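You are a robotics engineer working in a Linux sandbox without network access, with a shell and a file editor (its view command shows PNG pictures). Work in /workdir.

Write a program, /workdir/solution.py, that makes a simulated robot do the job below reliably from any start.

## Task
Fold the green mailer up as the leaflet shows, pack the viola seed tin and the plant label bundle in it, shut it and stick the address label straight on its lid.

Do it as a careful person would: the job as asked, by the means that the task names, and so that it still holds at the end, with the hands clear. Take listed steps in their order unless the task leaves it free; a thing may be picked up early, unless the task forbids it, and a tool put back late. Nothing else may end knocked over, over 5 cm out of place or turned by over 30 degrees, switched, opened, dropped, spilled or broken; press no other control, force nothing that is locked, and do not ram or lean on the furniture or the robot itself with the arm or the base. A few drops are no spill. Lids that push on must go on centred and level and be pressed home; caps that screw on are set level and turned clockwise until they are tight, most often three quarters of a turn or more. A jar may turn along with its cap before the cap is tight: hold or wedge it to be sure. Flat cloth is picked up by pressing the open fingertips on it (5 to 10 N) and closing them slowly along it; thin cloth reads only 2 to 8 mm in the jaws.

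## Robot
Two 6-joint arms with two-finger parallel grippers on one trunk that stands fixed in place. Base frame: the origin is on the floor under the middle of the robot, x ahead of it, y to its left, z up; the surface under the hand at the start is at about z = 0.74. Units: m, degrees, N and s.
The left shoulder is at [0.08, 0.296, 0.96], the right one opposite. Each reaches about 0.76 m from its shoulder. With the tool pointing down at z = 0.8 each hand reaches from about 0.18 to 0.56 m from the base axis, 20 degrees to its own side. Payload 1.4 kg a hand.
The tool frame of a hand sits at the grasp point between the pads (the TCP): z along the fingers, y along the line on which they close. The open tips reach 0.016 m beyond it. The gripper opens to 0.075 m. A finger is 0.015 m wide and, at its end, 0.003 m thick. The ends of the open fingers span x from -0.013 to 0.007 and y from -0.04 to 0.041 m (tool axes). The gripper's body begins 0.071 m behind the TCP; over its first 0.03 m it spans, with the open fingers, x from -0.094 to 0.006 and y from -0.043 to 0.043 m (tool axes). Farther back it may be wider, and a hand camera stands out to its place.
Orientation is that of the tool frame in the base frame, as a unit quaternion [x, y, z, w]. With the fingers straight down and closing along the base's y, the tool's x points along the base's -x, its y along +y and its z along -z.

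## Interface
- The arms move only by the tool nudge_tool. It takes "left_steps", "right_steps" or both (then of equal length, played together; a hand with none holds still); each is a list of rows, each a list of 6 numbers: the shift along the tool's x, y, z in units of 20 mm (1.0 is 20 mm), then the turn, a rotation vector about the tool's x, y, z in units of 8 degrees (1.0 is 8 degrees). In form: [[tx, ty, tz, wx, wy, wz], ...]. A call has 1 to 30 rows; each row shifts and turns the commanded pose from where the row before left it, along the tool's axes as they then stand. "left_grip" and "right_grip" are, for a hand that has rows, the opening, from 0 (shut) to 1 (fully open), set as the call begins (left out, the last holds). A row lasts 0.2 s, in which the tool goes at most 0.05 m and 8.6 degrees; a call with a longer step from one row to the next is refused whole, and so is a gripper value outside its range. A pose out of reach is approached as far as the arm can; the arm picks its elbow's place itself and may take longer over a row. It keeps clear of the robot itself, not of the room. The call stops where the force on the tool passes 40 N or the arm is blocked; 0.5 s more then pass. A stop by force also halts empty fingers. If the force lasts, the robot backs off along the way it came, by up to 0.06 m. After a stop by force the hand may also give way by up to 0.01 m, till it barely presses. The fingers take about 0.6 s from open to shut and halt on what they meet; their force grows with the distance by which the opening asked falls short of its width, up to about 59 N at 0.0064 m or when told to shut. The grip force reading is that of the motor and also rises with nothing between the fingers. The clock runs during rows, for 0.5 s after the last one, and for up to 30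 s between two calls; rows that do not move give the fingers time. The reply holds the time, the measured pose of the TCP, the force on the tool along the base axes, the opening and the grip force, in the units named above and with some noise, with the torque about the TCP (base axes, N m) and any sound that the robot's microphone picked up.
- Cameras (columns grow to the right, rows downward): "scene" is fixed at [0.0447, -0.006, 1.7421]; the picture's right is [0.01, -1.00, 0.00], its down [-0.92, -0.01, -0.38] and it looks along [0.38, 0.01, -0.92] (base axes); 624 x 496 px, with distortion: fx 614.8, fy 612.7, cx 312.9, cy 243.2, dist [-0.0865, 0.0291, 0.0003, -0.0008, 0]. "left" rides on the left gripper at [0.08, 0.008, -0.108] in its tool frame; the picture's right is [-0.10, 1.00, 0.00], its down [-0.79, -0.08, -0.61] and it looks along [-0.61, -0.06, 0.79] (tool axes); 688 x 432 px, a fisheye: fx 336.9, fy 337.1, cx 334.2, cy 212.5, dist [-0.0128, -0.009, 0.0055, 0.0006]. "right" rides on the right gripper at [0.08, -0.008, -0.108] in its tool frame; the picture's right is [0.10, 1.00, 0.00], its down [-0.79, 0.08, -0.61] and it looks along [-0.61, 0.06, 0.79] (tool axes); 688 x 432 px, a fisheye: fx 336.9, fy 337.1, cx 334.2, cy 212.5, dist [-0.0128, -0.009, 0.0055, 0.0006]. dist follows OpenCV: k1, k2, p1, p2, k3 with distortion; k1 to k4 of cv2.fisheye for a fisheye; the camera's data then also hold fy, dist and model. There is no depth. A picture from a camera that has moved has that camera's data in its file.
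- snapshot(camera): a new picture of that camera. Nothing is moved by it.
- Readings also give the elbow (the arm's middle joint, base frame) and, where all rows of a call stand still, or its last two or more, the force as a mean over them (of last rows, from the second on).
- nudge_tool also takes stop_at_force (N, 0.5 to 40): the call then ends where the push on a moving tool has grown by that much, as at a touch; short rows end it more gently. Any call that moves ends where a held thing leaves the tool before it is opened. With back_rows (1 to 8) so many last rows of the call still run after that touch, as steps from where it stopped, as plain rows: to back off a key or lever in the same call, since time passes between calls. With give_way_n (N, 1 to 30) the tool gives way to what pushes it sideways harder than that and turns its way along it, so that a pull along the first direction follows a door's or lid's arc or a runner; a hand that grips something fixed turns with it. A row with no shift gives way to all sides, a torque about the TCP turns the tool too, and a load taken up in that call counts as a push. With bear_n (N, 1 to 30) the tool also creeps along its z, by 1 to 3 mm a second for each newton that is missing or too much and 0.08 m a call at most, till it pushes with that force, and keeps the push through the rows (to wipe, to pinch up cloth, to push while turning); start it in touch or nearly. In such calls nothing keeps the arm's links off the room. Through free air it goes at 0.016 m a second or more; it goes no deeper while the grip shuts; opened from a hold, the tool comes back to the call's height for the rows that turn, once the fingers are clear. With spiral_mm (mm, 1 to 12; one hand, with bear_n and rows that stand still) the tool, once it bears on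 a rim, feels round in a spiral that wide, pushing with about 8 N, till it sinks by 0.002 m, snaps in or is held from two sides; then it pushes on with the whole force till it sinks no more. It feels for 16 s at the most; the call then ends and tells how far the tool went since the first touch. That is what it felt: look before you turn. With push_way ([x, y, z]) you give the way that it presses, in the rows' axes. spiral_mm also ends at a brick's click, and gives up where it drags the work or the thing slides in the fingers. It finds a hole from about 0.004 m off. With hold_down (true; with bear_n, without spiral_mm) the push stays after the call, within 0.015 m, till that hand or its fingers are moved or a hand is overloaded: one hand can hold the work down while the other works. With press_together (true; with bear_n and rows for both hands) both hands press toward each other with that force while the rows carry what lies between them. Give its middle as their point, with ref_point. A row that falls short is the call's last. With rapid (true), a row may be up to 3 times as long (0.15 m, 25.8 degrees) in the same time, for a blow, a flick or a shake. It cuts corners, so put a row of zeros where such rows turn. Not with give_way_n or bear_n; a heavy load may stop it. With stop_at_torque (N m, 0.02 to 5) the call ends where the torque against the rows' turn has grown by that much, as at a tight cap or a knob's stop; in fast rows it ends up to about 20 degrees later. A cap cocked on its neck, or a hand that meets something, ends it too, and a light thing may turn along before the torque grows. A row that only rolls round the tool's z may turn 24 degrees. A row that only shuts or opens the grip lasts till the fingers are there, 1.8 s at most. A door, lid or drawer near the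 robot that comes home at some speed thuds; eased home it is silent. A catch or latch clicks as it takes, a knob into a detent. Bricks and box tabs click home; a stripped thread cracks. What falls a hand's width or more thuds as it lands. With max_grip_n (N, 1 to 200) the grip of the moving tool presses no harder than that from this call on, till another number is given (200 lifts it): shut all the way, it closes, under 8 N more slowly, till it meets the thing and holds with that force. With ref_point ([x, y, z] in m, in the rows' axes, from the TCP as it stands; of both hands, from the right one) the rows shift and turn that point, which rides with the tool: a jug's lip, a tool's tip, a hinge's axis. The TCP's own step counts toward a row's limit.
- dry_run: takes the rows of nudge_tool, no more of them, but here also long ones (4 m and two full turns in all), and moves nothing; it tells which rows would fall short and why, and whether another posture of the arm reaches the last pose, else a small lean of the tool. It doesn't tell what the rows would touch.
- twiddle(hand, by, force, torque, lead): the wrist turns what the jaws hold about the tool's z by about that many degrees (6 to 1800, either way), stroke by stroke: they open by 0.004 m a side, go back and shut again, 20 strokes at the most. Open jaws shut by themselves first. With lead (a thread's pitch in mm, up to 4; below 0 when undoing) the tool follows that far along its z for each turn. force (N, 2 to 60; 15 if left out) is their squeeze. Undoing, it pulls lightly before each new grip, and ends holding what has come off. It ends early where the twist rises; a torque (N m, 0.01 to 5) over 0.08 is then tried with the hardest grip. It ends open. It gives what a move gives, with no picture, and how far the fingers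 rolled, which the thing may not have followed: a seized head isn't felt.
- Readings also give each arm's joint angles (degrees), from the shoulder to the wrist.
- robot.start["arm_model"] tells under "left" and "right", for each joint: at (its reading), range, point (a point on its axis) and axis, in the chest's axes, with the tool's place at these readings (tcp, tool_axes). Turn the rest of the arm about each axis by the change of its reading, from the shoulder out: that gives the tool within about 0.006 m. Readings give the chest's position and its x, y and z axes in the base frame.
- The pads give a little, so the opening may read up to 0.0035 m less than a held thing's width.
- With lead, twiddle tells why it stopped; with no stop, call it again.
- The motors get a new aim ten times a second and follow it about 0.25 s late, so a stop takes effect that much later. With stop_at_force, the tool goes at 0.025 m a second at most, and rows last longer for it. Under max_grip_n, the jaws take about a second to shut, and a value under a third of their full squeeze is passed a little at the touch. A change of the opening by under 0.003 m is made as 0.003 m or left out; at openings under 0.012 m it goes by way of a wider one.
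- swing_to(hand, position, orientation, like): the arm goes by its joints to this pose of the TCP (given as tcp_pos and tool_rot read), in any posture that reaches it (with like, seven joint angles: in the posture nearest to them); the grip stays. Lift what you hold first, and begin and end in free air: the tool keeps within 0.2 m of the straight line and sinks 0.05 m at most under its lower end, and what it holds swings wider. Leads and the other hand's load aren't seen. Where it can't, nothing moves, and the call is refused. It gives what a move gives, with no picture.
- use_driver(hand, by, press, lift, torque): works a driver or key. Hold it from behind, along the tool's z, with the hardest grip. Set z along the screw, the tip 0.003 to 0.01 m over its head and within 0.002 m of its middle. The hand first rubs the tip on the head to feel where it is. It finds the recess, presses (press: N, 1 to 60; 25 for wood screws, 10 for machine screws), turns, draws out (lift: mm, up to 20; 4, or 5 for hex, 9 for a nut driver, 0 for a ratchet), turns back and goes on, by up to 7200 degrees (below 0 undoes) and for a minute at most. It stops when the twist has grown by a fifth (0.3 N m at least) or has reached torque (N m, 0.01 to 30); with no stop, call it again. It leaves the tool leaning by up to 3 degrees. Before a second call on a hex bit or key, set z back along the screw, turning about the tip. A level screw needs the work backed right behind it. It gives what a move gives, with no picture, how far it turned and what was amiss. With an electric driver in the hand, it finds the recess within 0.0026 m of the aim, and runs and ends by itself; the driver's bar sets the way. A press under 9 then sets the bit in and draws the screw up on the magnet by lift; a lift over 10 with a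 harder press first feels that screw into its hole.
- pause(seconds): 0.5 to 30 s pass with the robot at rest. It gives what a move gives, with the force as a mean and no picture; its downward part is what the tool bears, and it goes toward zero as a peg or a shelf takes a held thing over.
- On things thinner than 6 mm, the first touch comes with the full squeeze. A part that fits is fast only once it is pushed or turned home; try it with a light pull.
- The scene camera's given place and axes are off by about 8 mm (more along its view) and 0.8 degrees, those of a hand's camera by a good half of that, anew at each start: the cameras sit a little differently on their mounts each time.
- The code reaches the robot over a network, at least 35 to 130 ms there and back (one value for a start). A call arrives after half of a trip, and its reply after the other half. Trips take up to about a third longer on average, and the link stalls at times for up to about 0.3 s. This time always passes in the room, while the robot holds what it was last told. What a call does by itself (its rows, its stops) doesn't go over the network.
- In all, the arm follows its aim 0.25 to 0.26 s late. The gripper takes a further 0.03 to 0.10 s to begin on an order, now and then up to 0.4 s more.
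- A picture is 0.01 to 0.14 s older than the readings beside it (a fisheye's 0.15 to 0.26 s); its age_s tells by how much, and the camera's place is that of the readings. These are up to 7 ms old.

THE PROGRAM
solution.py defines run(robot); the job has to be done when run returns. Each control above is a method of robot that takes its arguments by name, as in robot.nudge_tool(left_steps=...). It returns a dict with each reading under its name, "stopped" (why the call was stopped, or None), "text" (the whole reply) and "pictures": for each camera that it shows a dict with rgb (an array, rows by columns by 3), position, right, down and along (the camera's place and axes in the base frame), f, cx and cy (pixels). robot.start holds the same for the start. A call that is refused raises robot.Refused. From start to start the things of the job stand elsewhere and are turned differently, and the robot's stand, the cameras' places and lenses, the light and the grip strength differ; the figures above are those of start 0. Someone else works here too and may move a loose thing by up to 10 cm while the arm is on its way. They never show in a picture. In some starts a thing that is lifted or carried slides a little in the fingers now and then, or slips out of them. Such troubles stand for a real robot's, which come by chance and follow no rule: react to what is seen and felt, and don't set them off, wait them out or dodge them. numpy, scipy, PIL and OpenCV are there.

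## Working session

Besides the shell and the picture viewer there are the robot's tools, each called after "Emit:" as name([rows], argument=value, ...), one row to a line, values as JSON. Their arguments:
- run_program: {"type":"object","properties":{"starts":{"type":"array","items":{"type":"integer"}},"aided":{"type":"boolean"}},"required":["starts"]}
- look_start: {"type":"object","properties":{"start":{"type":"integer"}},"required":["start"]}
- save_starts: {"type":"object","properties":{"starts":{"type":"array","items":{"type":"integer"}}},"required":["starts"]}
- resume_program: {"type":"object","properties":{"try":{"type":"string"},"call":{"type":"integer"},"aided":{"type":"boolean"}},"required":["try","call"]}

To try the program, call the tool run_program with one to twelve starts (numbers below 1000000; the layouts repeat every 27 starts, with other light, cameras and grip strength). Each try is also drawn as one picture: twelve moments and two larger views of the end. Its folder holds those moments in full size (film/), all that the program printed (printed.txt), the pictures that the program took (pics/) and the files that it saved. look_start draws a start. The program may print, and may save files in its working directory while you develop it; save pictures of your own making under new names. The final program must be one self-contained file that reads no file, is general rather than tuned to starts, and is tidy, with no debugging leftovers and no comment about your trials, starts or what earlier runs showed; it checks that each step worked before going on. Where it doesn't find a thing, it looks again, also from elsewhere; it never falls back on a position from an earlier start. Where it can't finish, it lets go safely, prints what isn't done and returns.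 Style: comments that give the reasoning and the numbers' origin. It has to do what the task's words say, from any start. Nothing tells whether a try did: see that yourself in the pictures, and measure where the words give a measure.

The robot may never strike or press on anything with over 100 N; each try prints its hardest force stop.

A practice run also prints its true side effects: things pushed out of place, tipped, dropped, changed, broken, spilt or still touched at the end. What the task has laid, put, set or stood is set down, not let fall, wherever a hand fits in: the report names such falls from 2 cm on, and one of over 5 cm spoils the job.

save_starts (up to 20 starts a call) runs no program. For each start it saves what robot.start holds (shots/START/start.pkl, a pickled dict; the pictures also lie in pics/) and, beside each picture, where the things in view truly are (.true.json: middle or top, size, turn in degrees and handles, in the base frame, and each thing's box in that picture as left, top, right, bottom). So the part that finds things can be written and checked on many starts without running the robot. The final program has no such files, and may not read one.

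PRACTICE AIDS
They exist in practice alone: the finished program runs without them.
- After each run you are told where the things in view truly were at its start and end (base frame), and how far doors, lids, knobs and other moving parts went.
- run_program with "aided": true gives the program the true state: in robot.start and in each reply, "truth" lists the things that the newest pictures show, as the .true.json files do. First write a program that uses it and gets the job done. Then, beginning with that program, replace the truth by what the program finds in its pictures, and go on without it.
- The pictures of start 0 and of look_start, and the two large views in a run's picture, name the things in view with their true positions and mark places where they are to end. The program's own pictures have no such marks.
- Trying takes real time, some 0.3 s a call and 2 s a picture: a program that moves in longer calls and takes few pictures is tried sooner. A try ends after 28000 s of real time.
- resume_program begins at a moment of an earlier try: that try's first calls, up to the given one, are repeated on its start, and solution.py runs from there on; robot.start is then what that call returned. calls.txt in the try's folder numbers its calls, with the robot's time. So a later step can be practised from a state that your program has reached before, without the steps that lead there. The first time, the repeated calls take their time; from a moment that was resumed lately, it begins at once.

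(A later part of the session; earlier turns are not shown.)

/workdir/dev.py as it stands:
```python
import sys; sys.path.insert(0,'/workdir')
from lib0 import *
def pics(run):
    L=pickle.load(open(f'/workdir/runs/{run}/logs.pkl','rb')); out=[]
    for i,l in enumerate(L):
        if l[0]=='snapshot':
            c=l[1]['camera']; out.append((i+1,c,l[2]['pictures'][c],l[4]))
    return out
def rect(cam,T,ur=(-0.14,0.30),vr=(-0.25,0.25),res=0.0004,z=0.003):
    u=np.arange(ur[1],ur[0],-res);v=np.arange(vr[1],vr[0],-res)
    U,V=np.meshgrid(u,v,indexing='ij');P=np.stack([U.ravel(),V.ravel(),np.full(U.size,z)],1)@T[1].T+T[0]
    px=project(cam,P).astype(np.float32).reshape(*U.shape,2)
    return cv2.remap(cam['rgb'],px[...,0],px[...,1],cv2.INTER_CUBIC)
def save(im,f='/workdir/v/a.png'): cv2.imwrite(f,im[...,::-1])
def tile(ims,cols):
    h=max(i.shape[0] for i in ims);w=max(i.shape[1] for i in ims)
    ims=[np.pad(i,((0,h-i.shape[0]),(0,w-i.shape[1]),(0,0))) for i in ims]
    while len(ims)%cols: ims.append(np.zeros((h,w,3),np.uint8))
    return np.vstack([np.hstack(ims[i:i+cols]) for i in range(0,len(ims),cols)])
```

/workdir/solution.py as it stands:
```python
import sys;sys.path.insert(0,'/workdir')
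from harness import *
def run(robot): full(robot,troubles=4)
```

```bash
cd /workdir; cat src/6_survey.py
```

```text
# ---------------------------------------------------------------------------- the rest of the table

# patches are the rectangles that one sees from above, outermost first, with their colours. sure
# is the correlation that a clear view of the thing passes and nothing else on the table reaches.
Thing = namedtuple('Thing', 'name length width height sure patches')
TIN = Thing('viola seed tin', 85, 55, 17, 0.66, (
    (105, 75, (0.75, 0.75, 0.78)), (86, 56, (0.65, 0.55, 1.15)), (77, 47, (1.8, 1.85, 1.95)), (66, 24, (1.45, 1.45, 1.65))))
BUNDLE = Thing('plant label bundle', 120, 22, 16, 0.7, (
    (140, 46, (0.85, 0.85, 0.85)), (112, 23, (1.6, 1.5, 1.28)), (43, 23, (1.3, 1.05, 0.6))))
LABEL = Thing('address label', 85, 60, 75, 0.8, ((105, 100, (0.4, 0.45, 0.55)), (85, 60, (1.5, 1.6, 1.8))))
# Brightness, then two colour differences. These count for more, since shadows leave them alone.
OPPONENTS = np.array([[1, 1, 1], [5, 0, -5], [4, -8, 4]], np.float32).T

Sighting = namedtuple('Sighting', 'score frame shift yaw')  # the last two on the plane that was searched


def ticks(span, step):
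    count = int(span / step / 2)
    return step * np.arange(-count, count + 1)


def template(thing, step):
    along, across = (ticks(side, step) for side in thing.patches[0][:2])
    image = np.zeros((len(along), len(across), 3)) + thing.patches[0][2]
    for length, width, colour in thing.patches[1:]:
        cover = np.outer(*(np.clip((side / 2 - abs(t)) / step + 0.5, 0, 1) for side, t in ((length, along), (width, across))))
        image += cover[..., None] * (colour - image)
    return image.astype(np.float32) @ OPPONENTS


def locate(thing, picture, plane, reach):
    """What looks most like the thing, lying on that plane within reach of its origin. By
    correlation from coarse to fine."""
    colours, (origin, axes), yaw = picture.colours() @ OPPONENTS, plane, 0
    centre = origin + thing.height * axes[:, 2]
    for step, reach, turns in ((3, reach, ticks(180, 8)), (1, 6, ticks(12, 2)), (0.5, 2, ticks(3, 0.3))):
        model, found = template(thing, step), []
        along, across = (ticks(side + 2 * reach, step) for side in thing.patches[0][:2])
        flat = grid(along, across, [0]).reshape(len(along), len(across), 3)
        for turn in yaw + turns:
            points = centre + flat @ (axes @ about(Z, turn)).T
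            view = cv2.remap(colours, picture.pixels(points).astype(np.float32), None, cv2.INTER_LINEAR)
            scores = np.nan_to_num(cv2.matchTemplate(view, model, cv2.TM_CCOEFF_NORMED))
            row, column = np.unravel_index(scores.argmax(), scores.shape)
            found.append((scores.max(), turn, points[row + len(model) // 2, column + model.shape[1] // 2]))
        score, yaw, centre = max(found, key=lambda f: f[0])
    centre, yaw = centre - thing.height * axes[:, 2], (yaw + 90) % 180 - 90
    return Sighting(score, (centre, axes @ about(Z, yaw)), (centre - origin) @ axes, yaw)


class Room:
    """A map of the table: its edge, and what stands on it in three classes of height."""

    STEP = 5
    CELLS = np.stack(np.meshgrid(np.arange(110, 820, STEP), np.arange(-620, 620, STEP), TABLE_Z, indexing='ij'), -1)[:, :, 0]

    def __init__(self, pictures):
        """The pictures show the flat blank, which counts as bare table."""
        self.times_bare = sum(self.shown(picture, picture.table | picture.mailer) for picture in pictures)
        bare = ndimage.binary_opening(sum(self.shown(picture, picture.table) for picture in pictures) >= 2, iterations=4)
        hull = cv2.convexHull(cv2.findNonZero(bare.astype(np.uint8)))
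        self.top = cv2.fillConvexPoly(np.zeros(bare.shape, np.uint8), hull, 1) > 0
        self.outside = self.distances(self.top)
        self.places, self.obstacles = {}, {}

    def shown(self, picture, mask):
        """The cells that show within a mask, slivers aside."""
        return picture.lookup(cv2.morphologyEx(mask.astype(np.uint8), cv2.MORPH_OPEN, np.ones((7, 7))), self.CELLS).astype(int)

    def distances(self, inside):
        """From that region to each cell; negative within."""
        if not inside.any():
            return np.full(inside.shape, 1000.0)
        return self.STEP * (ndimage.distance_transform_edt(~inside) - ndimage.distance_transform_edt(inside) - 0.5 + inside)

    def under(self, thing, length, width, shift=0):
        if thing not in self.places:
            return np.zeros_like(self.top)
        origin, axes = self.places[thing]
        return (abs((self.CELLS - origin) @ axes - shift * X)[..., :2] < (length / 2, width / 2)).all(-1)

    def update(self, pictures):
        self.times_bare += sum(self.shown(picture, picture.table) for picture in pictures)
        covered = ndimage.binary_opening((self.times_bare < 2) & (self.outside < -10), iterations=2)
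        # The feeder stands behind and under the label, which sticks to whatever brushes it.
        feeder = self.distances(self.under(LABEL, 130, 122, 37) | self.under(LABEL, LABEL.length + 16, LABEL.width + 16))
        low = covered | self.under(TIN, TIN.length, TIN.width) | self.under(BUNDLE, BUNDLE.length, BUNDLE.width)
        # The table shows again behind what lies flat, but not behind a standing leaflet.
        tall = ndimage.binary_propagation(self.CELLS[..., 0] > 780, mask=covered & (feeder > 35)) & covered
        self.obstacles = {25: self.distances(low), LABEL.height: feeder, 400: self.distances(tall)}

    def lookup(self, field, points):
        cells = np.rint((points[..., :2] - self.CELLS[0, 0, :2]) / self.STEP).astype(int)
        return field[np.clip(cells[..., 0], 0, len(field) - 1), np.clip(cells[..., 1], 0, field.shape[1] - 1)]

    def clearance(self, points, credit=0):
        """From each point to the nearest obstacle. All but the low ones may be credited with more."""
        fields = self.lookup(np.stack(list(self.obstacles.values()), -1), points)
        heights = np.array(list(self.obstacles))
        return (np.maximum(fields, points[..., 2:] - TABLE_Z - heights + credit) + credit * (heights > 25)).min(-1)


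class Surveyor(Watcher):
    """Knows where the loose things lie."""

    def __init__(self, robot):
        super().__init__(robot)
        self.room, self.pictures = None, []
        self.loose = [TIN, BUNDLE, LABEL]

    def hand_for(self, thing):
        return self.right if thing is LABEL else self.left

    def notice(self, thing, pictures, reach=None):
        """Note where the thing is, from the first picture that shows it: within reach of where it
        was, or else anywhere on its hand's side of the table."""
        centre = self.room.places[thing][0] if reach else self.hand_for(thing).mirror @ vec(430, 270, 0)
        for picture in pictures:
            if picture.arm in (None, self.hand_for(thing)):
                sighting = locate(thing, picture, flat_frame(*centre[:2], 0), reach or 330)
                if sighting.score > thing.sure:
                    self.room.places[thing] = sighting.frame
                    return True
        return False

    def sight_at(self, thing, pictures, point, reach, turn=np.eye(3)):
        """The best sighting on a plane that is given in the mailer's frame."""
        origin, axes = self.mailer.frame
        return max((locate(thing, picture, (origin + axes @ point, axes @ turn), reach) for picture in pictures),
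                   key=lambda sighting: sighting.score)

    def search(self, thing):
        """Look from one place after another, high enough to pass over the open lid's wings."""
        arm = self.hand_for(thing)
        for x, y in ((260, 340), (420, 330), (500, 420), (330, 480), (480, 270), (260, 200)):
            self.go(arm, To(vec(x, y, 200), leaning(25 * (x > 400), 0)), frame=flat_frame(0, 0, 0), gap=OPEN, stride=35, still=1)
            if self.notice(thing, [self.picture(arm.name), self.picture('scene')]):
                return
        raise Trouble(f'the {thing.name} was not found')

    def survey(self):
        pictures = self.calibrate()
        self.room, self.pictures = Room(pictures), pictures[-1:]
        for thing in self.loose:
            if not self.notice(thing, sorted(pictures[::-1], key=lambda picture: picture.fisheye)[:10]):
                self.search(thing)
                self.park(self.hand_for(thing))
        self.room.update(self.pictures)

    def hover(self, thing, approach):
        """Bring the hand over the thing and look again just before touching it: it may have been moved."""
        arm = self.hand_for(thing)
        for _ in range(4):
            origin, axes = self.room.places[thing]
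            approach((origin, axes))
            if not self.notice(thing, [self.picture(arm.name)], 140):
                self.search(thing)
            elif norm(self.room.places[thing][0] - origin) < 15 and abs(self.room.places[thing][1][:, 0] @ axes[:, 1]) < 0.17:
                new = self.room.places[thing]
                return new[0], new[1] @ about(Z, 180 * (new[1][:, 0] @ axes[:, 0] < 0))
        raise Trouble(f'the {thing.name} could not be made out from close by')
```

```bash
cd /workdir; grep -n "" runs/133_start409/calls.txt | sed -n 385,420p | cut -c1-150; ls runs/133_start409/pics | grep png | awk -F_ '$1>395 && $1<450' | tr '\n' ' '; cat pc.py; cat src/8_pack.py | head -190
```

```text
385:385 733.9 s nudge_tool
386:386 737.5 s nudge_tool
387:387 737.5 s snapshot
388:388 737.6 s snapshot
389:389 737.7 s snapshot
390:390 738.4 s snapshot
391:391 738.9 s snapshot
392:392 742.4 s nudge_tool
393:393 744.2 s nudge_tool
394:394 746.6 s nudge_tool
395:395 749.1 s nudge_tool
396:396 749.1 s snapshot
397:397 750.9 s nudge_tool
398:398 752.1 s nudge_tool
399:399 754.0 s nudge_tool
400:400 756.0 s nudge_tool
401:401 757.2 s nudge_tool
402:402 757.2 s snapshot
403:403 757.3 s snapshot
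404:404 757.4 s snapshot
405:405 762.2 s nudge_tool
406:406 762.2 s snapshot
407:407 769.2 s nudge_tool
408:408 770.9 s nudge_tool
409:409 770.9 s snapshot
410:410 777.9 s nudge_tool
411:411 779.5 s nudge_tool
412:412 779.5 s snapshot
413:413 786.5 s nudge_tool
414:414 788.0 s nudge_tool
415:415 788.1 s snapshot
416:416 789.7 s nudge_tool
417:417 792.3 s nudge_tool
418:418 793.0 s nudge_tool
419:419 794.4 s nudge_tool
420:420 795.1 s nudge_tool
396_scene.png 401_left.png 402_scene.png 404_scene.png 408_scene.png 411_left.png 414_scene.png 415_left.png 416_right.png 417_scene.png 418_scene.png 423_scene.png 429_scene.png 430_left.png 431_right.png 433_left.png 436_left.png 439_left.png 442_left.png "pc.py run:n[:cam] ... tile the program's pictures of log call n (or the last before), cropped about the mailer"
import sys,glob,re,os,pickle
from dev import *
ims=[]
for a in sys.argv[1:]:
    r,n,*c=a.split(':');c=c[0] if c else 'scene'
    d=glob.glob(f'/workdir/runs/{r}*')[0];fs=sorted(glob.glob(f'{d}/pics/*_{c}.png'),key=lambda f:int(os.path.basename(f).split('_')[0]))
    ns=[m for name,k,_,m in pickle.load(open(d+'/logs.pkl','rb')) if name=='snapshot' and k['camera']==c]
    fs=fs[-len(ns):];i=max(i for i,m in enumerate(ns) if m<=int(n));im=cv2.imread(fs[i])[...,::-1];print(ns[i],os.path.basename(fs[i]),end='; ')
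    ims.append(cv2.resize(im[90:450,110:530],None,fx=1.3,fy=1.3,interpolation=cv2.INTER_CUBIC) if c=='scene' else cv2.resize(im,(546,343)))
save(tile(ims,min(3,len(ims))))
# ---------------------------------------------------------------------------- packing and shutting

# The fingers thicken to 15 mm at the rim's height and the upright lid leaves the wrist little
# room. So the tin goes to the back with the hand leaning away from the lid, and the bundle before it.
BERTHS = {TIN: (vec(15, -10, 0), 14), BUNDLE: (vec(-25, -5, 0), -3)}
GRIP_HEIGHT = 7  # of the fingertips above the thing's underside
IN_THE_JAWS = 0.45  # with the fingers beside it, a thing only correlates by about 0.65
LANE = 265  # the v at which a hand, turned any way, passes the lid's wing
SHUT = 83  # the pictures put a shut lid at 85 to 89 degrees, and one that has sprung up under 80

Grip = namedtuple('Grip', 'thing frame point turn pitch')


def on_lid(lid, turn, force=0, off=0):
    return To(spot('lid', TUCK_U - 29, 10, -off, back=90, lid=lid), turn, -force * Z)


class Packer(Folder):
    """From the finished tray to the shut box."""

    def __init__(self, robot):
        super().__init__(robot)
        self.grip = None

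    def grip_for(self, thing, frame):
        """The most nearly upright grip across a thing that is in reach and clear of the mailer."""
        arm, card = self.left, self.mailer.dots()
        options = []
        for pitch, roll, flip in grid((0, 10, 20, 35), (0, -12, 12, -24, 24), (0, 180)):
            turn = about(Z, flip) @ about(X, roll) @ leaning(pitch, 0)
            q = arm.joints_at(To(GRIP_HEIGHT * Z, turn), frame)
            centres, radii = arm.balls(q)
            room = (np.minimum(norm(centres[:, None] - card).min(1), self.room.clearance(centres)) - radii).min()
            room = min(room, arm.chest_room(chest_guards(*arm.told_pose(q))))
            spare = min(leeway(q).min(), leeway(arm.joints_at(To(-85 * turn[:, 2], turn), frame)).min() + 8)
            cost = pitch + 1.2 * abs(roll) + 5 * max(0, 14 - spare) + 3 * max(0, 15 - room) - spare / 10
            options.append((cost, Grip(thing, frame, GRIP_HEIGHT * Z, turn, pitch)))
        return min(options, key=lambda option: option[0])[1]

    def by_the_lane(self, end, turn, height):
        """A way for the left hand round the lid's wing; it turns while it is well clear."""
        start = self.at(self.left)
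        if norm((end - start)[:2]) < 40 and norm(rotvec_of(self.mailer.frame[1] @ turn @ self.left.aim[1].T)) < 0.5:
            return []
        return [To(vec(start[0], max(start[1], LANE), height)), To(vec(end[0], max(end[1], LANE), height), turn)]

    def carrier(self):
        """The hand that has a thing in it. The pads give a little, so the opening reads up to 3.5 mm short."""
        if self.grip and (self.grip.thing is LABEL or abs(self.left.gap + 1 - self.grip.thing.width) < 4):
            return self.hand_for(self.grip.thing)
        return None

    def put_back(self):
        """Set down what is in the hand where it was taken from."""
        arm, grip = self.carrier(), self.grip
        self.go(arm, To(grip.point + 100 * Z, grip.turn), To(grip.point + 15 * Z), To(grip.point, rows=4), frame=grip.frame)
        self.go(arm, To(rows=3), To(grip.point - 70 * grip.turn[:, 2]), frame=grip.frame, gap=min(OPEN, arm.gap + 20))
        self.grip = None

    def pick(self, thing):
        arm, gap, grips = self.left, min(OPEN, thing.width + 22), []

        def approach(frame):
            grips.append(self.grip_for(thing, frame))
            origin, axes = self.mailer.frame
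            turn = axes.T @ frame[1] @ grips[-1].turn
            above = (frame[0] - origin) @ axes + GRIP_HEIGHT * Z - 90 * turn[:, 2]
            self.go(arm, *self.by_the_lane(above, turn, 105), To(above, turn), gap=gap, stride=35, still=1)

        frame = self.hover(thing, approach)
        grip = grips[-1]._replace(frame=frame)
        # With a sideways lean, one open finger hangs lower than the other.
        low = max(GRIP_HEIGHT, 2 + gap / 2 * abs(grip.turn[2, 1]))
        self.go(arm, To(low * Z - 25 * grip.turn[:, 2], grip.turn), To(low * Z, rows=4), frame=frame, still=1)
        self.go(arm, To(GRIP_HEIGHT * Z, rows=3), frame=frame, gap=0, squeeze=25, still=4)
        seen = locate(thing, self.picture(arm.name), frame, 60)
        self.mark(f'gripped score {seen.score:.2f} {seen.shift} {seen.yaw:.0f}')
        self.check(seen.score > IN_THE_JAWS and abs(seen.shift[0]) < 12, f'the {thing.name} is not in the middle of the jaws')
        self.grip = grip
        self.check(self.carrier(), f'the jaws missed the {thing.name}')

    def stow(self, thing, pitch):
        """It is carried just high enough to pass over what lies about, and lifted beside the tray."""
        arm, (berth, lean) = self.left, BERTHS[thing]
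        turn = about(Y, -lean) @ leaning(0, -pitch, -90)
        # The lower edge of the tilted thing meets the floor first.
        seat = berth + (THICKNESS + GRIP_HEIGHT + thing.width / 2 * abs(np.sin(np.radians(lean)))) * Z
        above, beside = seat + 72 * about(Y, -lean) @ Z, vec(-10, 195, 44)
        start = self.at(arm)
        if start[1] > 110 or start[0] > 60:
            self.go(arm, To(vec(*start[:2], max(start[2], 44))), *self.by_the_lane(beside, turn, 44), To(beside, turn), stride=25)
            self.check(self.carrier(), f'the {thing.name} slipped from the jaws')
            self.go(arm, To(beside + 41 * Z))
        self.go(arm, To(above, turn), stride=25, still=1)
        seen = self.sight_at(thing, [self.picture(arm.name)], above - GRIP_HEIGHT * Z, 40, about(Y, -lean))
        self.mark(f'above score {seen.score:.2f} {seen.shift} {seen.yaw:.0f}')
        slid = seen.shift[1] * Y * (seen.score > IN_THE_JAWS)
        self.go(arm, To(above - slid), To(0.2 * above + 0.8 * seat - slid), To(seat - slid - 1 * Z, rows=4), stride=10, still=1)
        self.mark('seated')
        self.check(self.carrier(), f'the {thing.name} slipped from the jaws')
        self.go(arm, gap=thing.width + 5.5, still=3)
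        if thing is TIN:  # a little higher the rear finger is above it, and the front one can push it home
            self.go(arm, To(seat - slid + 6 * Z, rows=2), still=1)
            self.go(arm, To(vec(-4, berth[1], 13), rows=4), tip=finger(-21), gap=42, still=1)
            self.mark('pushed')
            self.go(arm, To(vec(-10, berth[1], 16), rows=3), tip=finger(-21), gap=thing.width + 5.5 if self.carrier() else None)
        self.grip = None
        self.go(arm, To(above + 15 * Z), stride=12, still=1)

    def in_tray(self, thing, pictures):
        seen = self.sight_at(thing, pictures, THICKNESS * Z, 45)
        self.mark(f'score {seen.score:.2f} {seen.shift}')
        return seen.score

    def pack(self, thing):
        """One that has slipped from the jaws may have landed in the tray."""
        arm = self.left
        if self.carrier() or self.in_tray(thing, self.pictures) < thing.sure:
            if not self.carrier():
                self.place_for(Packer.stow, {(thing, 10): 0}, reaching_in=True)
                self.pick(thing)
            self.stow(thing, self.grip.pitch)
            from_above = self.picture(arm.name)
            self.go(arm, To(vec(-20, 150, 110)))
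            self.ready(arm)
            self.look()
            self.check(self.in_tray(thing, [from_above]) > 0.5, f'the {thing.name} does not show in the tray')
        self.loose.remove(thing)
        del self.room.places[thing]

    def fold_tuck(self, arm, farthest=145):
        """Pinched from the side and rolled over its crease; a push would only shut the lid."""
        self.hold_side(self.other(arm))
        now, approach = self.angles(arm), unit(vec(0.02, 1, 0.25))

        def on_tuck(angle, away=0):
            angles = dict(back=now['back'], lid=now['lid'], tuck=angle)
            point, turn = jaws_on('tuck', TUCK_U + 33, 55, approach, -1, **angles)
            # Beyond a right angle, a push on the flap no longer bends the lid.
            return To(point + away * approach, turn, np.interp(angle, (85, 115), (0, 7)) * facing('tuck', **angles))

        halfway = To(vec(20, 180, 230), pointing(-unit(vec(0, 1, 1.2)), -X))
        # The wrist's roll ends short of an unfolded flap, so the jaws begin 20 degrees on.
        first = max(20, now['tuck'])
        self.go(arm, halfway, on_tuck(now['tuck'], 60)._replace(turn=on_tuck(first).turn), gap=44, stride=30)
        self.go(arm, To(on_tuck(now['tuck']).point), stride=12, still=1)
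        self.pinch(arm, 40, on_tuck(first)._replace(rows=4), between=(1, 10))  # held askew, it reads thicker
        self.expect(arm, lid=4, tuck=70)
        self.go(arm, *[on_tuck(a) for a in np.linspace(first, farthest, 14)[1:]], still=1)
        self.hold_still(arm, 15)
        self.go(arm, *[on_tuck(a) for a in np.linspace(farthest, 0.58 * farthest, 7)[1:]])
        self.go(arm, To(rows=2), on_tuck(0.58 * farthest, 60), gap=26)
        self.go(arm, halfway._replace(point=vec(0, 200, 190)), READY, stride=30)
        self.leave_side(self.other(arm))
        self.confirm(arm, tuck=52)

    def start_wing(self, arm):
        """Its heel clears the side wall by 1 mm, and not at all once a push has bent the lid forward.
        So the first part of the turn is made in the jaws, with the lid held back."""
        def turned(wing, lid):
            angles = dict(back=90, lid=lid, wing=wing)
            return To(*jaws_on('wing', 170, 104, folded('wing', angles)[1] @ vec(0.65, 0.75, 0), **angles))

        self.grip_wing(arm, 40)
        self.expect(arm, wing=35, lid=0)
        self.go(arm, *[turned(a, -9) for a in (0, 15, 30, 45, 60)], turned(66, 0), stride=6, still=1)
        self.hold_still(arm, 8)
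        self.go(arm, turned(40, 5), stride=6)
        self.let_go(arm, 30, 60)
        self.ready(arm)
        self.confirm(arm, wing=18)

    def fold_wing(self, arm, farthest=145):
        """It should come to rest at a right angle: beyond 95 degrees it is in the tuck flap's way."""
        self.hold_side(self.other(arm))
        if self.angles(arm)['wing'] < 30:
            self.start_wing(arm)
        now = self.angles(arm)

        def behind(angle, share=1.0, off=4):
            # The lid gives some degrees under the push.
            angles = dict(back=now['back'], lid=now['lid'] + 4 * share * np.cos(np.radians(angle)), wing=angle)
            return To(spot('wing', 166, WING_V + 40, -off, **angles), leaning(np.interp(angle, (0, 150), (-5, 38)), -50),
                      4 * share * facing('wing', **angles))

        # The finger is 20 mm wide at its end, and the lid's lean is only known to 5 degrees.
        start, clear = behind(10, 0, 26), behind(80, 0, 20).point
        self.go(arm, To(vec(10, 200, 150), start.turn), To(start.point + vec(3, 45, 30)), start, gap=0, still=1)
        self.expect(arm, wing=92)
        self.go(arm, *[behind(a) for a in np.linspace(25, farthest, 13)], still=1)
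```

```bash
cd /workdir; cat > /tmp/t1.py <<'E'
import sys; sys.path.insert(0,'/workdir')
from dev import *
d='/workdir/runs/133_start409/pics/'
ims=[cv2.resize(cv2.imread(d+f)[...,::-1],(600,400)) for f in ['429_scene.png','433_left.png','436_left.png','439_left.png','442_left.png','465_left.png']]
save(tile(ims,3))
E
python /tmp/t1.py
```

```text
(no output)
```

View /workdir/v/a.png

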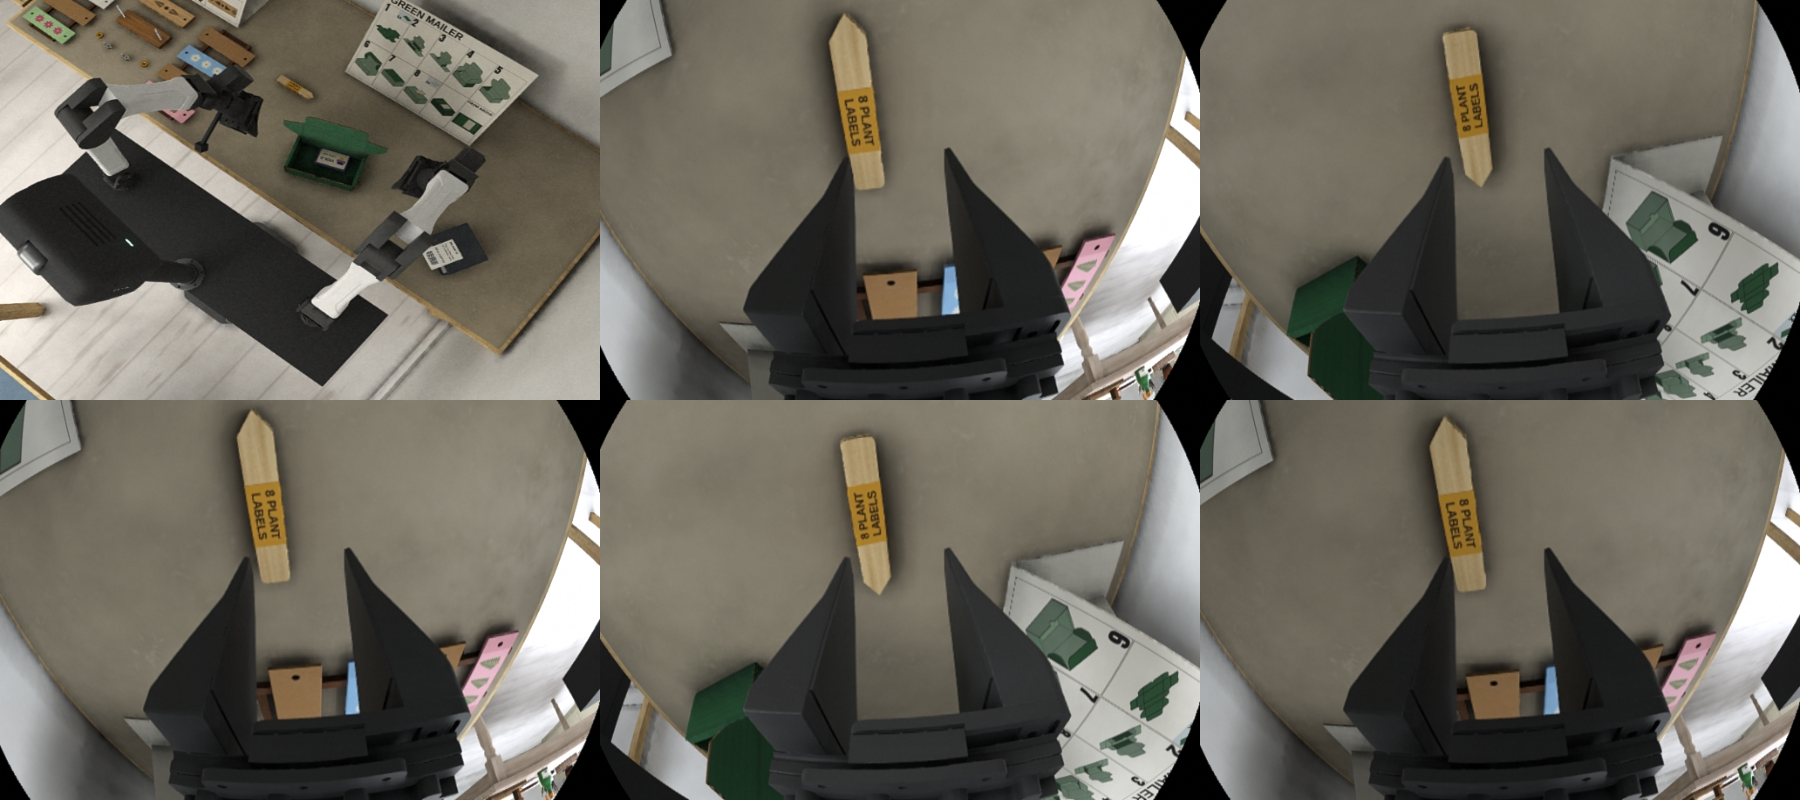

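```bash
cd /workdir; cat rs.sh; cat fs.sh; cat dev.py | head -60; ls; grep -n "hover" src/*.py
```

```text
# rs.sh run step until [troubles]: set up solution.py for a resume and print the call number
cat > /workdir/solution.py <<F
import sys;sys.path.insert(0,'/workdir')
from harness import *
def run(robot): full(robot,('$1','s$2'),until=$3,troubles=${4:-2})
F
grep -h "^== s$2 " /workdir/runs/$1*/log.txt
# fs.sh [options]: set up solution.py for full dev runs
cat > /workdir/solution.py <<F
import sys;sys.path.insert(0,'/workdir')
from harness import *
def run(robot): full(robot,${1:-troubles=2})
F
import sys; sys.path.insert(0,'/workdir')
from lib0 import *
def pics(run):
    L=pickle.load(open(f'/workdir/runs/{run}/logs.pkl','rb')); out=[]
    for i,l in enumerate(L):
        if l[0]=='snapshot':
            c=l[1]['camera']; out.append((i+1,c,l[2]['pictures'][c],l[4]))
    return out
def rect(cam,T,ur=(-0.14,0.30),vr=(-0.25,0.25),res=0.0004,z=0.003):
    u=np.arange(ur[1],ur[0],-res);v=np.arange(vr[1],vr[0],-res)
    U,V=np.meshgrid(u,v,indexing='ij');P=np.stack([U.ravel(),V.ravel(),np.full(U.size,z)],1)@T[1].T+T[0]
    px=project(cam,P).astype(np.float32).reshape(*U.shape,2)
    return cv2.remap(cam['rgb'],px[...,0],px[...,1],cv2.INTER_CUBIC)
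def save(im,f='/workdir/v/a.png'): cv2.imwrite(f,im[...,::-1])
def tile(ims,cols):
    h=max(i.shape[0] for i in ims);w=max(i.shape[1] for i in ims)
    ims=[np.pad(i,((0,h-i.shape[0]),(0,w-i.shape[1]),(0,0))) for i in ims]
    while len(ims)%cols: ims.append(np.zeros((h,w,3),np.uint8))
    return np.vstack([np.hstack(ims[i:i+cols]) for i in range(0,len(ims),cols)])
__pycache__
bl.py
bl2.py
box.py
br.sh
cal1.py
cal2.py
cal3.py
carve.pkl
carve.py
carve2.py
cl.py
cmd.py
cmd_.py
d1.py
d2.py
dev.py
e1.py
ed.py
exp
final.py
fit0.py
fm.py
fr.py
fr2.py
fs.sh
g1.py
g10.py
g11.py
g12.py
g13.py
g14.py
g15.py
g16.py
g17.py
g18.py
g19.py
g2.py
g20.py
g21.py
g22.py
g23.py
g24.py
g25.py
g26.py
g27.py
g28.py
g29.py
g3.py
g4.py
g5.py
g6.py
g7.py
g8.py
g9.py
geo.py
geo2.py
hand.py
harness.py
ko.py
ko2.py
last.sh
lg.sh
lib0.py
lib1.py
m1.py
m2.py
m3.py
m4.py
m5.py
main.py
mk.sh
mont.py
old
pc.py
pics
pipe.py
pk.py
pl.py
pl2.py
pl3.py
pv.py
reh.py
rs.sh
runs
shots
show.py
sl.py
solution.py
src
start0
sv.py
sv1.py
sv2.py
sv3.py
sv4.py
sv5.py
t1.py
t2.py
t3.py
t4.py
t5.py
t6.py
tc.py
tk.py
tk1.py
tp.py
ts.py
tv.py
tv2.py
v
vu.py
w1.py
w2.py
w3.py
w4.py
w5.py
src/6_survey.py:150:    def hover(self, thing, approach):
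src/8_pack.py:70:        frame = self.hover(thing, approach)
src/9_label.py:44:        frame = self.hover(LABEL, approach)
```

```bash
cd /workdir; cat src/9_label.py; cat src/A_job.py
```

```text
# ---------------------------------------------------------------------------- the label

LABEL_PLACE = vec(-1, 19, 61)  # on the shut lid as the leaflet shows it, in the right hand's mirrored frame
LOOSE_LABEL = LABEL._replace(height=0)  # off its feeder
LABEL_END = vec(-LABEL.length / 2, 0, LABEL.height)  # the end that hangs over the feeder
# Ways to hold it: turned between the pads, and with the hand rolled over, which brings the wrist to
# its end over the lid and so costs more. lean is the hand's at the lid: turned by 30 degrees, it
# has to be steeper, or the fingers' thick side rests on the lid's edge.
Hold = namedtuple('Hold', 'twist flip lean cost')
HOLDS = (Hold(0, 0, 62, 0), Hold(15, 0, 62, 1.5), Hold(-15, 0, 62, 3), Hold(30, 0, 50, 4.5), Hold(-15, 180, 62, 8), Hold(0, 180, 62, 10))
# From that end: above it, before it, on it, and three points of the way up.
PEEL = [LABEL_END + vec(u, 0, z) for u, z in ((-20, 60), (-10, 4), (15, 2), (12, 15), (7, 40), (0, 90))]


def on_label(lean, hold):
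    """The right hand's jaws, one above the other, for a label that lies along u."""
    return leaning(lean, 0, -90) @ about(Y, hold.twist) @ about(Z, hold.flip)


class Labeller(Packer):
    """The address label, from its feeder onto the lid."""

    def __init__(self, robot):
        super().__init__(robot)
        self.hold = HOLDS[0]

    def cost_of(self, hold):
        """What a hold lacks at the feeder, in degrees from the joints' ends and mm from the trunk.
        A wall stands at the table's right end, so the arm had better not stick out far either."""
        arm = self.right
        postures = [arm.joints_at(To(point, on_label(42, hold)), self.room.places[LABEL]) for point in PEEL]
        room = min(arm.chest_room(chest_guards(*arm.told_pose(q))) for q in postures)
        out = max((radii - centres[:, 1]).max() for centres, radii in map(arm.balls, postures))
        return hold.cost + max(0, 10 - leeway(np.array(postures)).min()) + max(0, 10 - room) + max(0, out - 555) / 3

    def peel(self):
        """Pinch the end that hangs over the feeder and lift the label off from that end."""
        arm, turn, (above, before, on, *way_up) = self.right, on_label(42, self.hold), PEEL

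        def approach(frame):
            self.check(self.cost_of(self.hold) < min(map(self.cost_of, HOLDS)) + 10, 'the feeder was moved')
            self.go(arm, To(above, turn), frame=frame, gap=34, stride=35, still=1)

        frame = self.hover(LABEL, approach)
        self.go(arm, To(before, turn), frame=frame, stride=10)
        # The feeder's edge is only 8 mm beyond the fingertips. Jaws that catch it try again less deep;
        # those that slide off it are stopped as if they had lost something, but do have the label.
        for back in (0, 5, 9):
            self.go(arm, To(on - back * turn[:, 2]), frame=frame, gap=34, stride=10, still=2)
            with suppress(Trouble):
                self.pinch(arm, 20, between=(-1, 2))
            if arm.gap < 2:
                break
        self.check(arm.gap < 2, 'the jaws caught the feeder')
        self.grip = Grip(LABEL, frame, on, turn, 42)
        self.go(arm, *map(To, way_up), frame=frame, stride=10, still=1)

    def lay(self, hold):
        """The far end touches first; the rest is lowered about it, so that it cannot land askew."""
        arm, free, aside = self.right, LABEL.length / 2 - PEEL[2][0], 0  # free is the length beyond the fingertips

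        def held(slope, off=-1):
            return To(LABEL_PLACE + vec(LABEL.length / 2, aside, off) - free * about(Y, slope) @ X,
                      on_label(np.interp(slope, (18, 37), (hold.lean, 58)), hold))

        self.go(arm, To(vec(0, 150, 175), on_label(50, hold)), held(37, 45), held(37, 12), stride=25, still=1)
        picture, middle = self.picture('scene'), MIRROR @ held(37, 12).point + (free - LABEL.length / 2) * about(Y, 37) @ X
        seen = self.sight_at(LOOSE_LABEL, [picture], middle, 25, about(Y, 37))
        self.mark(f'score {seen.score:.2f} {seen.shift} {seen.yaw:.1f}')
        if seen.score < 0.7 and self.notice(LABEL, [picture], 130):
            self.grip = None
            raise Trouble('the label stayed on its feeder')
        if seen.score > 0.7 and abs(seen.yaw) < 25:  # it may have slid or swivelled between the pads
            hold = hold._replace(twist=hold.twist + seen.yaw)
            aside = seen.shift[1] - (free - LABEL.length / 2) * np.sin(np.radians(seen.yaw))
            free += 0.8 * seen.shift[0]
            self.go(arm, held(37, 12), still=1)
        self.go(arm, held(37), stride=4, still=1)
        self.mark('touch')
        self.go(arm, *map(held, (28, 18, 10, 4)), stride=4, still=1)
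        self.mark('down')

    def let_go_of_label(self):
        """The glue holds on to the lower finger. So the left hand sticks the far end down, against
        swivelling, and then pins the middle."""
        far, middle = (MIRROR @ LABEL_PLACE + vec(u, 4, 0) for u in (31, 12))
        self.go(self.left, To(vec(20, 120, 160), leaning(-5, -30, -90)), To(far + 40 * Z), To(far + 8 * Z), gap=0)
        self.go(self.left, To(far, rows=3), To(push=-8 * Z, rows=3), To(rows=2), To(far + 14 * Z, push=0, rows=3),
                To(middle + 14 * Z), To(middle, rows=4), To(push=-8 * Z, rows=3))
        self.mark('pinned')
        start = self.aimed_at(self.right) + 6 * leaning(self.hold.lean, 0, -90)[:, 1]
        self.go(self.right, To(start, rows=2), gap=12, still=2)
        self.grip, self.loose = None, []
        self.go(self.right, To(start - 35 * X), stride=4)
        self.mark('out')
        self.go(self.right, To(start + vec(-40, 20, 40)))
        self.unpin(self.left, READY)
        self.go(self.right, READY)

    def rub_label(self):
        arm = self.right
        for u, v in ((15, 18), (15, -18), (33, 0), (-10, 0), (-33, 0), (-33, -20), (-33, 20)):
            point = LABEL_PLACE + vec(u, v, 0)
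            self.go(arm, To(point + 18 * Z, leaning(12, -10)), To(point, rows=4), To(push=-5 * Z, rows=2), To(rows=1),
                    To(point + 18 * Z, push=0, rows=2), gap=0)
        self.ready(arm)

    def stick(self):
        if LABEL in self.loose:
            self.lay(self.hold)
            self.let_go_of_label()
        self.rub_label()

    def inspect(self):
        """The label has to show on the lid, wholly within it and straight, and the lid has to be shut."""
        self.confirm(self.right, lid=SHUT)
        seen = self.sight_at(LOOSE_LABEL, self.pictures, MIRROR @ LABEL_PLACE, 40)
        self.mark(f'score {seen.score:.2f} {seen.shift} {seen.yaw:.1f}')
        if seen.score < 0.6:
            self.loose.append(LABEL)
            raise Trouble('the label does not show on the lid')
        # The lid is 104 mm deep, which leaves the label 10 mm at either end.
        if abs(seen.yaw) > 5 or abs(seen.shift[0]) > 10:
            print(f'Not well done: the label is {abs(seen.yaw):.0f} degrees askew and {norm(seen.shift):.0f} mm off its place.')

    def label(self):
        if LABEL in self.loose and not self.carrier():
            self.notice(LABEL, self.pictures, 130)
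            self.hold = min(HOLDS, key=self.cost_of)
            self.mark(f'hold {HOLDS.index(self.hold)}')
            self.place_for(Labeller.stick, {(): 0})
            self.peel()
        self.stick()
        self.inspect()


# ---------------------------------------------------------------------------- the whole job

NOMINAL = (400, 0, 0)
POSE_TICKS = np.arange(260, 471, 10), np.arange(-195, 196, 15), np.arange(-36, 37, 4)
POSES, POSE_SHAPE = grid(*POSE_TICKS), tuple(map(len, POSE_TICKS))
# The room wanted at each joint's ends, and how much a degree less counts. A straight elbow has no
# reach left for a push; a wrist at its end merely holds the hand askew, which does no harm up to 30 degrees.
EASY_LOW, EASY_HIGH = JOINT_LOW + np.radians([5, 5, 25, 5, 5, 0]), JOINT_HIGH - np.radians([5, 5, 3, 5, 5, 0])
JOINT_WEIGHT = vec(1, 1, 0.35, 0.5, 0.5, 0.15)


def placed(points, poses):
    """Points of the mailer at its nominal pose, with the mailer at each of these poses."""
    axes = Rotation.from_euler('z', poses[:, 2:], degrees=True).as_matrix()
    return (points - flat_frame(*NOMINAL)[0]) @ axes.transpose(0, 2, 1) + (poses * [1, 1, 0] + TABLE_Z * Z)[:, None]


def thinned(rows, step):
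    """One row from each cell of that size."""
    return np.unique(np.rint(rows / step), axis=0, return_index=True)[1]


def cell_of(poses):
    cells = np.rint((poses - POSES[0]) / [ticks[1] - ticks[0] for ticks in POSE_TICKS]).astype(int)
    return np.ravel_multi_index(np.moveaxis(cells, -1, 0), POSE_SHAPE, mode='clip')


def steps_from(pose, free):
    """How many cells away each pose is, going through free ones only."""
    steps = np.full(POSE_SHAPE, np.inf)
    steps.flat[cell_of(pose)] = 0
    for _ in range(60):
        steps = np.minimum(steps, np.where(free.reshape(POSE_SHAPE), ndimage.minimum_filter(steps, 3) + 1, np.inf))
    return steps.ravel()


class Rehearsal(Labeller):
    """Goes through a step without the robot, to tell what it would be like with the mailer elsewhere."""

    def __init__(self, job, step, *arguments):
        self.__dict__.update(job.__dict__)
        self.left, self.right = self.arms = copy(job.left), copy(job.right)
        self.mailer, self.notes = Mailer(NOMINAL, job.mailer.angles), {arm: [] for arm in self.arms}
        self.card = [self.mailer.dots()]
        self.move({arm: [READY._replace(push=0)] for arm in self.arms}, gap=OPEN / 2)
        step(self, *[getattr(self, a.name) if isinstance(a, Arm) else a for a in arguments])

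    def move(self, paths, frame=None, tip=TIP, gap=None, **_):
        for arm, steps in paths.items():
            arm.gap = arm.gap if gap is None else gap
            for step in steps:
                end, tool, arm.push = arm.goal(step, frame or self.mailer.frame, arm.mirror @ tip)
                arm.aim = tcp, _ = end - tool @ arm.mirror @ tip, tool
                arm.q = arm.joints_for(tcp, tool)
                fingers = [[x, side * (arm.gap / 2 + y), z, r] for x, y, z, r in FINGER_BALLS for side in (-1, 1)]
                balls = np.vstack([fingers, HAND_BALLS])
                balls[:, :3] = tcp + balls[:, :3] @ tool.T
                self.notes[arm].append((tcp, tool, balls, chest_guards(*arm.command(arm.q, arm.push, arm.mirror @ tip))))

    def look(self, *_):
        self.mailer, self.expected = self.mailer.with_angles(**self.expected), {}
        self.card.append(self.mailer.dots())

    def picture(self, camera):
        pass

    def sight_at(self, *_):
        return Sighting(1, None, np.zeros(3), 0)

    def press_side(self, arm):
        pass

    def call(self, control, **arguments):
        pass

    def check(self, ok, complaint):
        pass

    def costs(self, poses, reaching_in=False):
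        """For each pose, the sum of the squares of what is lacking in reach and in room."""
        if len(poses) > 600:  # in batches, to spare memory
            return np.concatenate([self.costs(part, reaching_in) for part in np.array_split(poses, 20)])
        card, elbow_room = np.vstack(self.card), 55 * reaching_in
        card = card[thinned(card, 22)]
        lacks = [0.5 * (22 + elbow_room - self.room.clearance(placed(card, poses), elbow_room).min(1)),
                 0.5 * (10 + self.room.lookup(self.room.outside, placed(self.mailer.edges[0, :4, 0], poses)).max(1))]
        turns, standing = Rotation.from_euler('z', poses[:, 2:], degrees=True).as_matrix(), KDTree(self.card[0])
        for arm, notes in self.notes.items():
            tcps, tools, balls, guards = map(np.array, zip(*notes))
            some = thinned(np.c_[tcps, 150 * tools.reshape(-1, 9)], 30)
            hand = placed(tcps[some], poses), turns[:, None] @ tools[some]
            q, motor = arm.joints_for(*hand), arm.motor(*hand)
            beyond = np.degrees(np.maximum(EASY_LOW - q, q - EASY_HIGH)).max(1)
            lacks += list((JOINT_WEIGHT * beyond + 0.5 * np.maximum(beyond - 32, 0)).T)
            lacks.append(0.5 * (14 - arm.chest_room(placed(guards[some].reshape(-1, 3), poses).reshape(len(poses), -1, 4, 3)).min(1)))
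            balls = balls.reshape(-1, 4)
            balls = balls[thinned(balls, 16)]
            for room in ((self.room.clearance(placed(balls[:, :3], poses)) - balls[:, 3]).min(1),
                         self.room.clearance(motor).min(1) - MOTOR_RADIUS):
                lacks.append(0.5 * (10 - room) + 0.5 * np.maximum(-room, 0))  # a real knock counts double
            # Where the motor stands depends on the way to the shoulder, so it may meet the upright lid.
            beside_lid = (motor - (poses * [1, 1, 0] + TABLE_Z * Z)[:, None]) @ turns + self.mailer.frame[0]
            lacks.append(0.5 * (4 + 11 * reaching_in + MOTOR_RADIUS - standing.query(beside_lid, distance_upper_bound=50)[0].min(1)))
            pressing = balls[balls[:, 2] < TABLE_Z + 12, :3]
            lacks.append(0.5 * (15 + self.room.lookup(self.room.outside, placed(pressing, poses)).max(1, initial=-99)))
        self.lacks = np.maximum(lacks, 0)
        return (self.lacks ** 2).sum(0)


class Job(Labeller):

    def __init__(self, robot):
        super().__init__(robot)
        self.done = []

    def place_for(self, step, options, reaching_in=False):
        """Shift the mailer to where that step has reach and room enough, unless it has so here.
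        options are the arguments that the step may be given, each with a cost of its own; the best
        of them is returned."""
        for thing in self.loose:
            self.notice(thing, self.pictures, 130)
        self.room.update(self.pictures)
        needs, costs = [(Rehearsal(self, step, *option), extra) for option, extra in options.items()], None
        for patience in (9, 30, 80, np.inf):  # each further shift has to be worth more
            staying = [need.costs(self.mailer.pose[None], reaching_in)[0] + extra for need, extra in needs]
            self.planned(needs[np.argmin(staying)][0], self.mailer.pose, reaching_in)
            if min(staying) < patience:
                break
            if costs is None:  # a shift misses by about a cell, so the neighbours count too
                costs = np.min([ndimage.uniform_filter(need.costs(POSES, reaching_in).reshape(POSE_SHAPE), 3) + extra
                                for need, extra in needs], 0).ravel()
            if not self.shift(costs, min(staying) - patience):
                break
        return list(options)[np.argmin(staying)]

    def shift(self, costs, limit):
        """To the pose that costs least, round what is in the way; not if that costs over the limit."""
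        ways = self.ways_to_shift()
        trials = [Rehearsal(self, *way, vec(*NOMINAL)) for way in ways]
        at_end = np.array([trial.costs(POSES) for trial in trials])
        card = trials[0].card[0][thinned(trials[0].card[0], 22)]
        room = self.room.clearance(placed(card, POSES)).min(1)
        free = room >= min(18, room[cell_of(self.mailer.pose)])
        away = steps_from(self.mailer.pose, free)
        costs = costs + at_end.min(0) / 2 + (away / 9) ** 2 + norm((POSES - NOMINAL) / (40, 60, 16)) ** 2
        goal = POSES[costs.argmin()]
        if costs.min() > limit + 3:
            return False
        to_go = steps_from(goal, free) + norm((POSES - goal) / (100, 100, 30))
        for _ in range(3):
            here = self.mailer.pose
            straight = free[cell_of(here + np.linspace(0.15, 1, 12)[:, None, None] * (POSES - here))].all(0)
            efforts = at_end + [trial.costs(here[None]) for trial in trials]
            best = np.where(straight, to_go + np.sqrt(at_end.min(0)) / 10, np.inf).argmin()
            self.planned(None, POSES[best], goal)
            way, *how = ways[efforts[:, best].argmin()]
            way(self, *how, POSES[best])
            if to_go[best] < 2:
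                break
        return True

    def planned(self, *_):
        pass

    def report(self, text):
        print(text)

    def room_at(self, arm, step):
        centres, radii = arm.balls(arm.joints_at(step, self.mailer.frame))
        return (self.room.clearance(centres) - radii).min()

    def withdraw(self):
        """Take the push out, let go of the card and draw the hands back along their fingers, then
        out to the sides. A hand that cannot go yet tries again once the other has gone."""
        for arm in self.arms:
            arm.resync(arm.sent)
        for arm in 2 * sorted(self.arms, key=lambda arm: arm is self.carrier()):
            try:
                self.move({hand: [To(rows=4)] for hand in self.arms})
                point, turn = arm.local(arm.aim, self.mailer.frame, TIP)
                if point[2] < 100 or point[1] < 150 and point[2] < 230:
                    ways = [To(point - back * turn[:, 2] + up * Z) for back, up in ((70, 10), (50, 40), (30, 70))]
                    self.go(arm, To(rows=2), max(ways, key=lambda way: min(15, self.room_at(arm, way))), stride=12,
                            gap=None if arm is self.carrier() else min(OPEN, arm.gap + 14))
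                u, v, z = self.at(arm)
                self.go(arm, To(vec(u, max(v, READY.point[1]), max(z, 100))))
            except Trouble as trouble:
                self.report(f'While backing off: {trouble}.')
                arm.resync(arm.sent)

    def back_off(self):
        """After a mishap the creases may be anywhere, so it takes a good look."""
        if self.room is None:
            return self.park(*self.arms)
        self.withdraw()
        for arm in self.arms:
            self.settle(arm)
        self.look(*self.side_views(*[arm for arm in self.arms if arm is not self.carrier()]), unsure=True)

    def give_up(self):
        if self.room is not None:
            self.withdraw()
            if self.carrier():
                self.put_back()
        self.park(*self.arms)

    def attempt(self, title, step, options, tries=5):
        for count in range(tries):
            try:
                if count:
                    self.back_off()
                if step in (Job.survey, Job.pack, Job.label):  # these see to the mailer's place themselves
                    step(self, *next(iter(options)))
                else:
                    step(self, *self.place_for(step, options))
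                self.done.append(title)
                return
            except Trouble as trouble:
                self.report(f'While trying to {title}: {trouble}.')
        raise Trouble(f'{tries} tries to {title} failed')

    def steps(self):
        """Each with the arguments that it may be given: where there is a choice, either hand."""
        left, right = {(self.left,): 0}, {(self.right,): 0}
        either, now = {**left, **right}, {arm: self.angles(arm) for arm in self.arms}
        open_sides = {(arm,): 0 for arm in self.arms if arm.own('outer') not in self.locked}
        begun = {(arm,): 0 for arm, in open_sides if now[arm]['top'] + now[arm]['inner'] > 12}
        # A wing that was prised up is flattened again by the hand that folds the back wall by it.
        by_wing = {(arm,): 40 * (now[self.other(arm)]['wing'] > 12) for arm in self.arms}
        return [('find everything', Job.survey, {(): 0}),
                ('lift the back wall', Job.lift_back_wall, by_wing),
                ('fold the back wall', Job.overfold_back_wall, by_wing),
                ('fold the front wall', Job.fold_front_wall, either),
                ('fold the right ears', Job.fold_ears, right),
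                ('fold the left ears', Job.fold_ears, left),
                ('fold one side wall', Job.fold_side, begun or open_sides),
                ('fold the other side wall', Job.fold_side, open_sides),
                ('pack the seed tin', Job.pack, {(TIN,): 0}),
                ('pack the label bundle', Job.pack, {(BUNDLE,): 0}),
                ('fold the tuck flap', Job.fold_tuck, either),
                ('fold the left wing', Job.fold_wing, left),
                ('fold the right wing', Job.fold_wing, right),
                ('shut the lid', Job.shut, either),
                ('stick on the label', Job.label, {(): 0})]

    def finish(self):
        try:
            while len(self.done) < len(self.steps()):
                self.attempt(*self.steps()[len(self.done)])
            print('The mailer is folded, packed, shut and labelled.')
        except (Trouble, ArithmeticError, ValueError, cv2.error) as trouble:
            print(f'Giving up: {trouble}. Not done:', ', '.join(title for title, *_ in self.steps() if title not in self.done))
            with suppress(Trouble):
                self.give_up()


def run(robot):
    Job(robot).finish()
```

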